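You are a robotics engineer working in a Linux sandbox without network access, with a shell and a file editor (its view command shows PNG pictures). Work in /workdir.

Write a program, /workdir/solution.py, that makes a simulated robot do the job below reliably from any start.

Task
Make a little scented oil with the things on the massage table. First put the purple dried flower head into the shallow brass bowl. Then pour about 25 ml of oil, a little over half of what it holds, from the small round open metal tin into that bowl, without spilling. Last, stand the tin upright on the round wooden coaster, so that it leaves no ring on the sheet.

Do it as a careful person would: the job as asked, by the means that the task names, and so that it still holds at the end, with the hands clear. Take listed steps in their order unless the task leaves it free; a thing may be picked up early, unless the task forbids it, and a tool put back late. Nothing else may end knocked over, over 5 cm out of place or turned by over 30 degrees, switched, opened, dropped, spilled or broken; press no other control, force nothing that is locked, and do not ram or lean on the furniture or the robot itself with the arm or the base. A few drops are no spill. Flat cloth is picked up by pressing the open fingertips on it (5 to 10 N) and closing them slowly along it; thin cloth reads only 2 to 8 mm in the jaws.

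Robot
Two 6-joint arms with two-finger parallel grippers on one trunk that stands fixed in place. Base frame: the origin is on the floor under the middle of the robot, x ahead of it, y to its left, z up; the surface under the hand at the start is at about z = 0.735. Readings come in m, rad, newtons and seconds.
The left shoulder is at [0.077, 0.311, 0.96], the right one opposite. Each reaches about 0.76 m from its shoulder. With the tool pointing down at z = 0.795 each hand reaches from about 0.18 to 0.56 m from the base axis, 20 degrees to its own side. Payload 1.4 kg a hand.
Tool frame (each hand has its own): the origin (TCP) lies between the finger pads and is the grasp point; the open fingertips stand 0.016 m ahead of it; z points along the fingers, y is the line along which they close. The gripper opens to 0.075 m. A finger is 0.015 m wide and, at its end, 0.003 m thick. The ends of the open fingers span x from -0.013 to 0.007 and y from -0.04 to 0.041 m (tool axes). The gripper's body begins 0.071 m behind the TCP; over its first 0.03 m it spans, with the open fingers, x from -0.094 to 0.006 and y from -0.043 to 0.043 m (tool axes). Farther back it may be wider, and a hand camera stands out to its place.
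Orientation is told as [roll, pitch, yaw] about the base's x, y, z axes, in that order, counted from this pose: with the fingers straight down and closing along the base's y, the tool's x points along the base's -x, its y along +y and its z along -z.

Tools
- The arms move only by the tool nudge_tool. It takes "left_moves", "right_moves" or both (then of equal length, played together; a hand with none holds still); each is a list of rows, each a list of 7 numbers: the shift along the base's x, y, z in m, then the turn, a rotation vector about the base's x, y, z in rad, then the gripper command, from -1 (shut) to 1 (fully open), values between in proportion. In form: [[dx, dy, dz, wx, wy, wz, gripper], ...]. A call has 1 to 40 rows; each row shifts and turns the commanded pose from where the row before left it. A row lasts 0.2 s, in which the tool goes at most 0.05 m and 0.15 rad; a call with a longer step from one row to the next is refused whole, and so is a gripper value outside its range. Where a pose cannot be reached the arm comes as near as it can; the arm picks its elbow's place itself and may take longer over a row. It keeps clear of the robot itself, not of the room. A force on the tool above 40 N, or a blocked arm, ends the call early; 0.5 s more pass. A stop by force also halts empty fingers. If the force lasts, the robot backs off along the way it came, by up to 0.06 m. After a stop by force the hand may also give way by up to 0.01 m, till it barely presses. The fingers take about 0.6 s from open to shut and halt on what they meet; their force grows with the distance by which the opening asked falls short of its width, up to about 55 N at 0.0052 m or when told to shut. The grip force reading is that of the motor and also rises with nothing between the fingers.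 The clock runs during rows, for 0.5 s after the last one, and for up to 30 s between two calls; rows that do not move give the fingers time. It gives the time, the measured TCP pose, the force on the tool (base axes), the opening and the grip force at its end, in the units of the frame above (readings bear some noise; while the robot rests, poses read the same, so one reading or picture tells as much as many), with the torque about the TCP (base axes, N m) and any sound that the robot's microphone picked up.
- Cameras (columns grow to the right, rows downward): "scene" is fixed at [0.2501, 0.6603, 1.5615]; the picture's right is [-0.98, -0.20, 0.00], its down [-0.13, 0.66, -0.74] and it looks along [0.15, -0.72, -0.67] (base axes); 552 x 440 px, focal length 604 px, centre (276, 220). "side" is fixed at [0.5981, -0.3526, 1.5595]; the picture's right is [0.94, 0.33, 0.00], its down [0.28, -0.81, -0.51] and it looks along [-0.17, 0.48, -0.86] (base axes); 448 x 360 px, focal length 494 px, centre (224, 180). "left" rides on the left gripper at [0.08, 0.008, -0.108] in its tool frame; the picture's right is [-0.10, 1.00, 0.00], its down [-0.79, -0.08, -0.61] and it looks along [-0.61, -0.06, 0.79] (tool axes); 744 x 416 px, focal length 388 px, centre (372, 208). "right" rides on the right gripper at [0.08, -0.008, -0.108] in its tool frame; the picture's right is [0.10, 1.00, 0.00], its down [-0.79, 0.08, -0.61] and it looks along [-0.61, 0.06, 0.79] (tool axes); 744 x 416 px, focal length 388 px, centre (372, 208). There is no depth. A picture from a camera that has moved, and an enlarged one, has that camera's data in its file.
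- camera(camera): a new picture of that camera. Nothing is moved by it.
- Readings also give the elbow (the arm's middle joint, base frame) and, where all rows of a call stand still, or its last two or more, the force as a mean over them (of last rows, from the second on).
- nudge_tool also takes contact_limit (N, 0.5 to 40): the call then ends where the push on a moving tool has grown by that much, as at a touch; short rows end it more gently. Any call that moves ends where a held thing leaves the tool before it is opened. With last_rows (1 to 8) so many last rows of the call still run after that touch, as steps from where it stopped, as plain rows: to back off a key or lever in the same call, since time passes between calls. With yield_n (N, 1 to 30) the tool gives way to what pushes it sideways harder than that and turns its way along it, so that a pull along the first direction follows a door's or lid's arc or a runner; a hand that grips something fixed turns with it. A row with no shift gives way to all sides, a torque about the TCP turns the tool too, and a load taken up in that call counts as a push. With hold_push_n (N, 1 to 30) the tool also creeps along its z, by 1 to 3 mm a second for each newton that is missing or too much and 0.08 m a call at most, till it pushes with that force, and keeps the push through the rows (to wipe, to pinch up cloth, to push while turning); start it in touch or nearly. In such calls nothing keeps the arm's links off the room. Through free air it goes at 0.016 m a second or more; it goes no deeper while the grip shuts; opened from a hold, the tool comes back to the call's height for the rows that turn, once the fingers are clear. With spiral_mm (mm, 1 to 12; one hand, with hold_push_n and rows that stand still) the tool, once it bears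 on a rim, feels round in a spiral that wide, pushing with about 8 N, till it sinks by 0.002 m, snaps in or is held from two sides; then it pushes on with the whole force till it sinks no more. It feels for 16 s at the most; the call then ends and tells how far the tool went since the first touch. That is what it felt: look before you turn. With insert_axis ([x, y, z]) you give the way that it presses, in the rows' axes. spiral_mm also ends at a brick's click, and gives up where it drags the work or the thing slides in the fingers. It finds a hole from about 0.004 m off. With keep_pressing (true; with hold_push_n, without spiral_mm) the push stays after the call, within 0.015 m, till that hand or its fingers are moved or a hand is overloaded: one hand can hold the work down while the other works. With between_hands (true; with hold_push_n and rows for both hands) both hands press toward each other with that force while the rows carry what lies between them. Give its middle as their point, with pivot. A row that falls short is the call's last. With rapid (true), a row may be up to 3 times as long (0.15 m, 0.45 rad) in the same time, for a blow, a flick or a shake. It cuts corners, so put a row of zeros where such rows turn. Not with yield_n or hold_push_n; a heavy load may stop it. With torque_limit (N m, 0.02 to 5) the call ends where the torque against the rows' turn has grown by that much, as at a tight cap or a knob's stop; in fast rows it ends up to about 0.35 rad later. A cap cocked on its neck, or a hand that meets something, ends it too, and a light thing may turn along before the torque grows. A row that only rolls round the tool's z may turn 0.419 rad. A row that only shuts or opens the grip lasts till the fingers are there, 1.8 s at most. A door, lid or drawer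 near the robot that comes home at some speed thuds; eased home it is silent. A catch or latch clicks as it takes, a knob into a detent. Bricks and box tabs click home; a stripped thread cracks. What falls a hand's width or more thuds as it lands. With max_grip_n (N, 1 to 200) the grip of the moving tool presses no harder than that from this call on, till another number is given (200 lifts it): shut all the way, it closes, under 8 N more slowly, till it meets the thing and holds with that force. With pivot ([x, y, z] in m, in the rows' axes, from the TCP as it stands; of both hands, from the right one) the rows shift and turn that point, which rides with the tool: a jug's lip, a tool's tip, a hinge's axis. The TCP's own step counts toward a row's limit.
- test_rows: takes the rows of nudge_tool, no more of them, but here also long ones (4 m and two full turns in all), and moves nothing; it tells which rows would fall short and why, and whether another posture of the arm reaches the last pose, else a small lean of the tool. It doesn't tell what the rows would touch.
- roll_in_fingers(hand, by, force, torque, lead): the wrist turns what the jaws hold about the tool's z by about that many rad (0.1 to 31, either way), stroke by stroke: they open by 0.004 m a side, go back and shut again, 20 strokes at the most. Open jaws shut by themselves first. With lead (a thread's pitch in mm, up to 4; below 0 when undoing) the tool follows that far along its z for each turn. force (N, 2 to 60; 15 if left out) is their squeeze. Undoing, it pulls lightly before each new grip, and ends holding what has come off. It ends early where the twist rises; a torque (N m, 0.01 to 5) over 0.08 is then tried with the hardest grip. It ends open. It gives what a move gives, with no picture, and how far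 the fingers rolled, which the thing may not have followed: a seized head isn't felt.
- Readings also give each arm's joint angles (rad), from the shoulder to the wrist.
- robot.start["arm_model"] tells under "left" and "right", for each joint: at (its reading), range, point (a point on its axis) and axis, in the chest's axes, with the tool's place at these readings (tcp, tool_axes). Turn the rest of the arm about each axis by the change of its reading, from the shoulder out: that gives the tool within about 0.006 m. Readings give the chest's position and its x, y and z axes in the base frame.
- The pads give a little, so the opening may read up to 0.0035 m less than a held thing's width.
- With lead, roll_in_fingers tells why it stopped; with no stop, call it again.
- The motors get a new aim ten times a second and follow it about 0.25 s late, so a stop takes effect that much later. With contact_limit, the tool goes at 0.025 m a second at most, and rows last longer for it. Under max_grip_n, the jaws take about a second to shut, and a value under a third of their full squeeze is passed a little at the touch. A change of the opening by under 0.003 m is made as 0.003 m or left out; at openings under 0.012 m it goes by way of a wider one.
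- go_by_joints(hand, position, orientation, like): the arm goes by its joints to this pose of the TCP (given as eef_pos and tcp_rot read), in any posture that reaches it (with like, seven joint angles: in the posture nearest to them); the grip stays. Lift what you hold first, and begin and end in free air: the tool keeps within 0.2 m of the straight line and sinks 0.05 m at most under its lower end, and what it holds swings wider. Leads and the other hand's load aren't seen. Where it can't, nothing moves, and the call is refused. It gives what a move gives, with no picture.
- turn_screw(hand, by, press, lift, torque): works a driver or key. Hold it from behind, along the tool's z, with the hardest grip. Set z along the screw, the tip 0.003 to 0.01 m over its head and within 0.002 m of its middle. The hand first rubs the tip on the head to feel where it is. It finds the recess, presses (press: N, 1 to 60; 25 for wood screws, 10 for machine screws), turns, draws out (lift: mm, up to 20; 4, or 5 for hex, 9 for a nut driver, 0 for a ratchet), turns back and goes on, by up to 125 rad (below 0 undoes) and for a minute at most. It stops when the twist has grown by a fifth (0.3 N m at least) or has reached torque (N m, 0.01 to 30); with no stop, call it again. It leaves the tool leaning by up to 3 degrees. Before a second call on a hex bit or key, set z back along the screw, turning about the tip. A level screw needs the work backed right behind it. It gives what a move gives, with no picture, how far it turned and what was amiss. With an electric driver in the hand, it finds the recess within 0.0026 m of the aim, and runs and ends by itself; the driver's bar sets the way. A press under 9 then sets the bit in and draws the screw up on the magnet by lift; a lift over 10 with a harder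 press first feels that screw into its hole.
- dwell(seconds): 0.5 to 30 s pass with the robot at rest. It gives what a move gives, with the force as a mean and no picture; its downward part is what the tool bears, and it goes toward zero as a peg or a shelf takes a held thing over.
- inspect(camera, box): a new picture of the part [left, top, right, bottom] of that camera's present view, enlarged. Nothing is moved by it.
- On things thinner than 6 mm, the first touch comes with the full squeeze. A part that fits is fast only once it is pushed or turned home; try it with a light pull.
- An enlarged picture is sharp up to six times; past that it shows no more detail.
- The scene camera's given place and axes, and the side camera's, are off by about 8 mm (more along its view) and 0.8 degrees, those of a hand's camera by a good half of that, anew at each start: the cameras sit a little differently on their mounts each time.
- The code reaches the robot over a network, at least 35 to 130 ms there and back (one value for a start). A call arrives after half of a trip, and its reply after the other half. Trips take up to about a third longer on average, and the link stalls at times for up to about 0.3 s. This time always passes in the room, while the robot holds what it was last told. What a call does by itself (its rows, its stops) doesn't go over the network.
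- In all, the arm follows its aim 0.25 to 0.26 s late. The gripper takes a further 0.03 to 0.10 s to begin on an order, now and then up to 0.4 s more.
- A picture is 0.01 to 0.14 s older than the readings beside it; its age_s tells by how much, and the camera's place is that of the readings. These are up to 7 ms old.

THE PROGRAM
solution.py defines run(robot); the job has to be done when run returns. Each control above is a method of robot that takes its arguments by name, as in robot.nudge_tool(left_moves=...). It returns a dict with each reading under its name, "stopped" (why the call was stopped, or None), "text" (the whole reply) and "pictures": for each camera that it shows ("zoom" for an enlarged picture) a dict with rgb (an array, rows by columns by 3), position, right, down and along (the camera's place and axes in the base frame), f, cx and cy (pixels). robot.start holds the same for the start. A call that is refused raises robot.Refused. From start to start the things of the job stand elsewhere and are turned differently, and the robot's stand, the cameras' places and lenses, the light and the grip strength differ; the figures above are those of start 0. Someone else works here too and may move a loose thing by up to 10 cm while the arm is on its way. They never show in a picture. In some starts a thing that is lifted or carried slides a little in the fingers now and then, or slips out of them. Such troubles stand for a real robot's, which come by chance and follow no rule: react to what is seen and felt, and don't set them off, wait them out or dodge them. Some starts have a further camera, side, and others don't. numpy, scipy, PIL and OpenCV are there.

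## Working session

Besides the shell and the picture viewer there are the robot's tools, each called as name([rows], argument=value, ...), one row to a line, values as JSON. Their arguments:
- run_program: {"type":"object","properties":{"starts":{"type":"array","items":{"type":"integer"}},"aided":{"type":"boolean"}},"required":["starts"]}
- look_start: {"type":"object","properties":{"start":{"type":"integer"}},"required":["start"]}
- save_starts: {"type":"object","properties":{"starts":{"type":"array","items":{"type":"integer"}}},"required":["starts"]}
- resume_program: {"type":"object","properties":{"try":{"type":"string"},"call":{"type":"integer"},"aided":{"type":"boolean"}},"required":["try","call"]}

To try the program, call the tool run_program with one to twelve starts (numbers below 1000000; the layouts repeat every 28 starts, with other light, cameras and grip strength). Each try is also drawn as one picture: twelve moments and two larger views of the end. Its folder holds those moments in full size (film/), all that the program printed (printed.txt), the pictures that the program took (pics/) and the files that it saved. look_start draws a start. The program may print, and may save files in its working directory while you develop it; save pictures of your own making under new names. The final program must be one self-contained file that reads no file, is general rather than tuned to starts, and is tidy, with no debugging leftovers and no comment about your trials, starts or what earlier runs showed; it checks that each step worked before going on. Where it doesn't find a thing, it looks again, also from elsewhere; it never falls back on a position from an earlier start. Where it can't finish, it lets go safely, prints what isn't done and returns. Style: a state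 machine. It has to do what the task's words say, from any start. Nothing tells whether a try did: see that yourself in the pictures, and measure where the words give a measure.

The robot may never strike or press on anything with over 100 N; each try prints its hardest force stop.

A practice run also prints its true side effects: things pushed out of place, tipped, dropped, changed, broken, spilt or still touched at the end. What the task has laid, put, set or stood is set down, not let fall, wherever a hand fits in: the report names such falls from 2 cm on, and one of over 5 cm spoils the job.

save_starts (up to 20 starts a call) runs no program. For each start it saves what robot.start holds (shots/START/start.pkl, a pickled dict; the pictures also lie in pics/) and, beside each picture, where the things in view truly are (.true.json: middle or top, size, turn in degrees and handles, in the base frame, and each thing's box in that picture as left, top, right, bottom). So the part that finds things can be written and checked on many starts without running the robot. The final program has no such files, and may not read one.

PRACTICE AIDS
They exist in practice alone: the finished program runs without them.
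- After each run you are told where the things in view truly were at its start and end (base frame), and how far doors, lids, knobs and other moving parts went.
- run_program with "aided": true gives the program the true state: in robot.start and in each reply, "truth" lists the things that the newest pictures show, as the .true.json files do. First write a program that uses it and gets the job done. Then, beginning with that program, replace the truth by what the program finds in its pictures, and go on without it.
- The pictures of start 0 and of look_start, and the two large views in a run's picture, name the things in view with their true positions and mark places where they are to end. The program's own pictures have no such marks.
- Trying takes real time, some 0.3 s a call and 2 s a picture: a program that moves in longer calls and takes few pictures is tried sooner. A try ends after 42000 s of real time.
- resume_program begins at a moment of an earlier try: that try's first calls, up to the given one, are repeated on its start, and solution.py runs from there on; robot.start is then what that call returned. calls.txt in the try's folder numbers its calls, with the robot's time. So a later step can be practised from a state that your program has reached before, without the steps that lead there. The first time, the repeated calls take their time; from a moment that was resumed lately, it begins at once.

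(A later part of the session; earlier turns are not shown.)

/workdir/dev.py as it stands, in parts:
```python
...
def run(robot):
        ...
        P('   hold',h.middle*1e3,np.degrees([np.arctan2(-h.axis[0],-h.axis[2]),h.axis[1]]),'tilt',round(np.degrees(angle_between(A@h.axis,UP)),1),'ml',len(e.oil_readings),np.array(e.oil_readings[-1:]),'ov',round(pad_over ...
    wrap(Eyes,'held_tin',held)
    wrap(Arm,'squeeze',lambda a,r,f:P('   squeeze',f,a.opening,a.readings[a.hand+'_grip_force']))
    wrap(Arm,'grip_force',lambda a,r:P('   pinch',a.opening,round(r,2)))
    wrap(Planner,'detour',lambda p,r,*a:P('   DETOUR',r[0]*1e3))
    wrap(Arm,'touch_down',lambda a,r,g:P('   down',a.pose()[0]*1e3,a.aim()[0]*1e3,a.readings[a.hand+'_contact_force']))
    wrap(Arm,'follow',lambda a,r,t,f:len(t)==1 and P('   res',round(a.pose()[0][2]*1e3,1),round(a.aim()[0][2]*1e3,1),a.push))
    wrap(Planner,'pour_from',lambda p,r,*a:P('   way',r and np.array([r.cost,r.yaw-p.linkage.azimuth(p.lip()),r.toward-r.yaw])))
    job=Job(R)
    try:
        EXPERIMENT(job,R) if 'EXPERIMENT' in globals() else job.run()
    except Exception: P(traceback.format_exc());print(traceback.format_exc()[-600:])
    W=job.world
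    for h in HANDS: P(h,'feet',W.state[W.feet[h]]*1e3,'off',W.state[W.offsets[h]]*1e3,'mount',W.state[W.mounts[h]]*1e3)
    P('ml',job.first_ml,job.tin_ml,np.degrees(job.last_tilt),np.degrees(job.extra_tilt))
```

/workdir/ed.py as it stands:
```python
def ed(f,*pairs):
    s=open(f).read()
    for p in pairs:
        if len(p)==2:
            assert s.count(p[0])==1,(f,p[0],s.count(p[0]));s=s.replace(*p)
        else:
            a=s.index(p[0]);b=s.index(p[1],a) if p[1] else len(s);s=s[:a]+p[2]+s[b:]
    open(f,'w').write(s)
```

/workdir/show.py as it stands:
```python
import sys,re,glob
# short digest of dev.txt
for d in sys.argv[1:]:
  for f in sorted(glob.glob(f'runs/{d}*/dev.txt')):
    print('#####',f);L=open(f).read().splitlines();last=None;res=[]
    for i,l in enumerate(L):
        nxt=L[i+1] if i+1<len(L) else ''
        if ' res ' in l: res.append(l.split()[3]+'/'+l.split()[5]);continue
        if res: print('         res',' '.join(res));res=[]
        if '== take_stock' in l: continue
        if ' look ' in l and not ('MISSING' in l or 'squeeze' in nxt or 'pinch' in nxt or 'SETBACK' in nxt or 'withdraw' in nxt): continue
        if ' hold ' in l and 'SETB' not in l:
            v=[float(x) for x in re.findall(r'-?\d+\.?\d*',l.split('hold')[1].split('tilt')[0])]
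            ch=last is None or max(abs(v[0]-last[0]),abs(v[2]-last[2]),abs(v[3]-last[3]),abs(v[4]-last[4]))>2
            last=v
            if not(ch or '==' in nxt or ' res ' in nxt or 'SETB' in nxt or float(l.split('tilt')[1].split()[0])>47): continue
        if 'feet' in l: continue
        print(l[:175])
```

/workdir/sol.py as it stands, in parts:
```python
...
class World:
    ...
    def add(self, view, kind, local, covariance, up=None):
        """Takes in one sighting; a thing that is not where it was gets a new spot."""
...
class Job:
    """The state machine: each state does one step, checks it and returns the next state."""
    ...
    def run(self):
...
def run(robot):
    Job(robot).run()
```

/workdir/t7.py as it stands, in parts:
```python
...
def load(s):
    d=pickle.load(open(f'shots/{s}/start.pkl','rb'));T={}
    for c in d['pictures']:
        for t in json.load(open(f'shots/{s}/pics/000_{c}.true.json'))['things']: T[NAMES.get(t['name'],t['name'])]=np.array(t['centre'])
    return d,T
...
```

View /workdir/runs/044_start17/film.png

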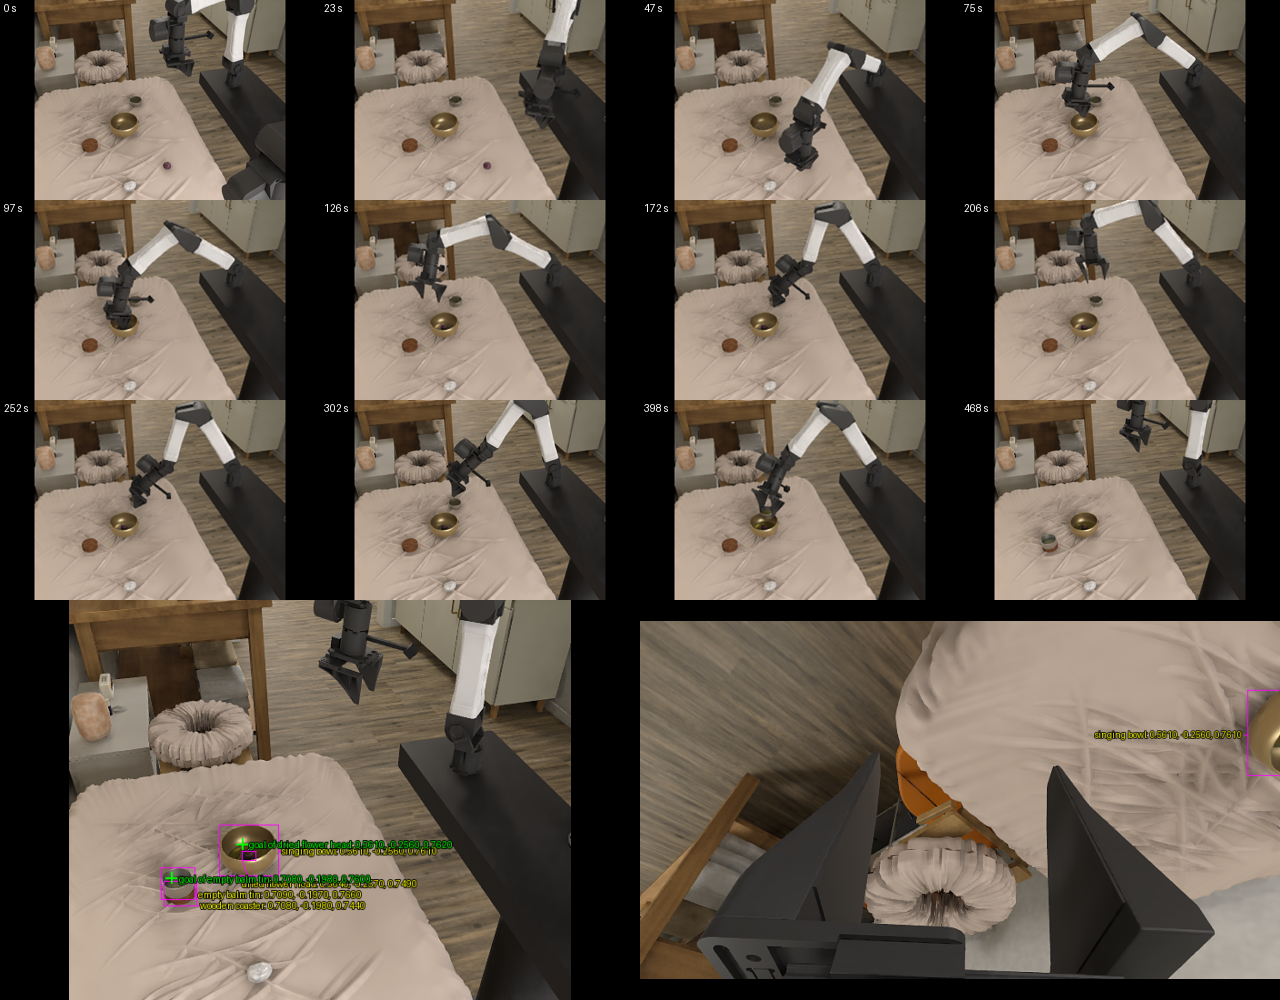

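```bash
cd /workdir && python3 - <<'E'
import pickle
print({s:list(pickle.load(open(f'shots/{s}/start.pkl','rb'))['pictures']) for s in range(18)})
E
python3 - <<'E'
from ed import ed
ed('dev.py',("    job=Job(R)\n","    if 'PREPARE' in globals(): PREPARE(R)\n    job=Job(R)\n"))
E
cat > expA.py <<'E'
def PREPARE(R):
    R.start=dict(R.start);R.start['pictures']={k:v for k,v in R.start['pictures'].items() if k!='side'}
def EXPERIMENT(job,R):
    done=set();orig=job._grip_serves
    def serves():
        if job.arm.load not in done:
            done.add(job.arm.load);return False
        return orig()
    job._grip_serves=serves
    job.run()
E
cat sol.py dev.py expA.py > solution.py
```

```text
{0: ['scene', 'right', 'left', 'side'], 1: ['scene', 'right', 'left', 'side'], 2: ['scene', 'right', 'left', 'side'], 3: ['scene', 'right', 'left', 'side'], 4: ['scene', 'right', 'left', 'side'], 5: ['scene', 'right', 'left', 'side'], 6: ['scene', 'right', 'left', 'side'], 7: ['scene', 'right', 'left', 'side'], 8: ['scene', 'right', 'left', 'side'], 9: ['scene', 'right', 'left', 'side'], 10: ['scene', 'right', 'left', 'side'], 11: ['scene', 'right', 'left', 'side'], 12: ['scene', 'right', 'left', 'side'], 13: ['scene', 'right', 'left', 'side'], 14: ['scene', 'right', 'left', 'side'], 15: ['scene', 'right', 'left', 'side'], 16: ['scene', 'right', 'left', 'side'], 17: ['scene', 'right', 'left', 'side']}
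```

run_program(starts=[28,39,40], aided=true)

```text
start 28: the program ran to its end; ended at 833 s after 387 calls; force stops 0; side effects: none; picture: runs/045_start28/film.png
truly, at the start (base frame, m): dried flower head middle [0.487, 0.063, 0.745], turned 71.0 degrees; singing bowl middle [0.376, 0.026, 0.761], turned -120.0 degrees; empty balm tin middle [0.541, -0.117, 0.748], turned -114.0 degrees; wooden coaster middle [0.686, -0.021, 0.744], turned 79.0 degrees; howlite stone middle [0.566, 0.2, 0.746], turned 0.0 degrees
truly, at the end (base frame, m): dried flower head middle [0.376, 0.023, 0.749], turned 51.0 degrees; singing bowl middle [0.376, 0.026, 0.761], turned -120.0 degrees; empty balm tin middle [0.608, -0.076, 0.748], turned -118.0 degrees; wooden coaster middle [0.744, 0.04, 0.744], turned 87.0 degrees; neck pillow middle [0.26, 0.81, 0.841]; knee bolster middle [0.45, 0.75, 0.85]; cradle clamp lever middle [0.382, -0.75, 0.653], turned to 0.0 degrees (shut 0.0, open 80.0)
truly, parts that move: cradle clamp lever turns from 0 (shut) to 80 (open) degrees: 0 at the start, 0 to 0 on the way, 0 at the end
set_aside: the flower had to be set down for a new grip
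pick_tin: the tin is not where it was
set_aside: the tin had to be set down for a new grip
set_aside: neither arm can take the tin to where it has to go
set_aside: neither arm can take the tin to where it has to go
set_aside: neither arm can take the tin to where it has to go
set_aside: neither arm can take the tin to where it has to go
set_aside: neither arm can take the tin to where it has to go
set_aside: neither arm can take the tin to where it has to go
set_aside: neither arm can take the tin to where it has to go
set_aside: neither arm can take the tin to where it has to go
set_aside: neither arm can take the tin to where it has to go
set_aside: neither arm can take the tin to where it has to go
set_aside: neither arm can take the tin to where it has to go
Not done: oil poured, tin on the coaster (about 0 ml poured)

start 39: the program ran to its end; ended at 622 s after 409 calls; force stops 0; side effects: flower head broken; picture: runs/045_start39/film.png
truly, at the start (base frame, m): dried flower head middle [0.296, 0.093, 0.745], turned 135.0 degrees; singing bowl middle [0.323, -0.093, 0.761], turned 89.0 degrees; empty balm tin middle [0.243, -0.27, 0.748], turned 38.0 degrees; wooden coaster middle [0.537, -0.095, 0.744], turned -59.0 degrees; knee bolster middle [0.45, 0.7, 0.85]; howlite stone middle [0.368, 0.15, 0.746], turned 0.0 degrees; neck pillow middle [0.26, 0.76, 0.841]
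truly, at the end (base frame, m): dried flower head middle [0.361, -0.019, 0.75], turned 95.0 degrees; singing bowl middle [0.353, -0.031, 0.761], turned 88.0 degrees; empty balm tin middle [0.539, -0.096, 0.766], turned 70.0 degrees; wooden coaster middle [0.537, -0.095, 0.744], turned -59.0 degrees; neck pillow middle [0.26, 0.76, 0.841]; howlite stone middle [0.368, 0.15, 0.746], turned 0.0 degrees
set_aside: the flower had to be set down for a new grip
set_aside: the tin had to be set down for a new grip
Done (about 24 ml poured)

start 40: the program ran to its end; ended at 584 s after 395 calls; force stops 0; side effects: none; picture: runs/045_start40/film.png
truly, at the start (base frame, m): dried flower head middle [0.332, 0.306, 0.745], turned -114.0 degrees; singing bowl middle [0.388, 0.124, 0.761], turned 129.0 degrees; empty balm tin middle [0.484, -0.073, 0.748], turned 9.0 degrees; wooden coaster middle [0.64, -0.079, 0.744], turned -82.0 degrees; howlite stone middle [0.54, 0.346, 0.746], turned 0.0 degrees
truly, at the end (base frame, m): dried flower head middle [0.465, 0.048, 0.749], turned -167.0 degrees; singing bowl middle [0.459, 0.056, 0.761], turned 128.0 degrees; empty balm tin middle [0.641, -0.079, 0.766], turned -24.0 degrees; wooden coaster middle [0.64, -0.079, 0.744], turned -82.0 degrees; neck pillow middle [0.31, 0.81, 0.841]; knee bolster middle [0.5, 0.75, 0.85]; howlite stone middle [0.54, 0.346, 0.746], turned 0.0 degrees
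set_aside: the flower had to be set down for a new grip
put_flower: the left arm stopped: stopped in row 7 (left hand): the held thing left the tool; the commanded pose is now the measured one
put_flower: the bowl does not show where it was
set_aside: the tin had to be set down for a new grip
Done (about 24 ml poured)
```

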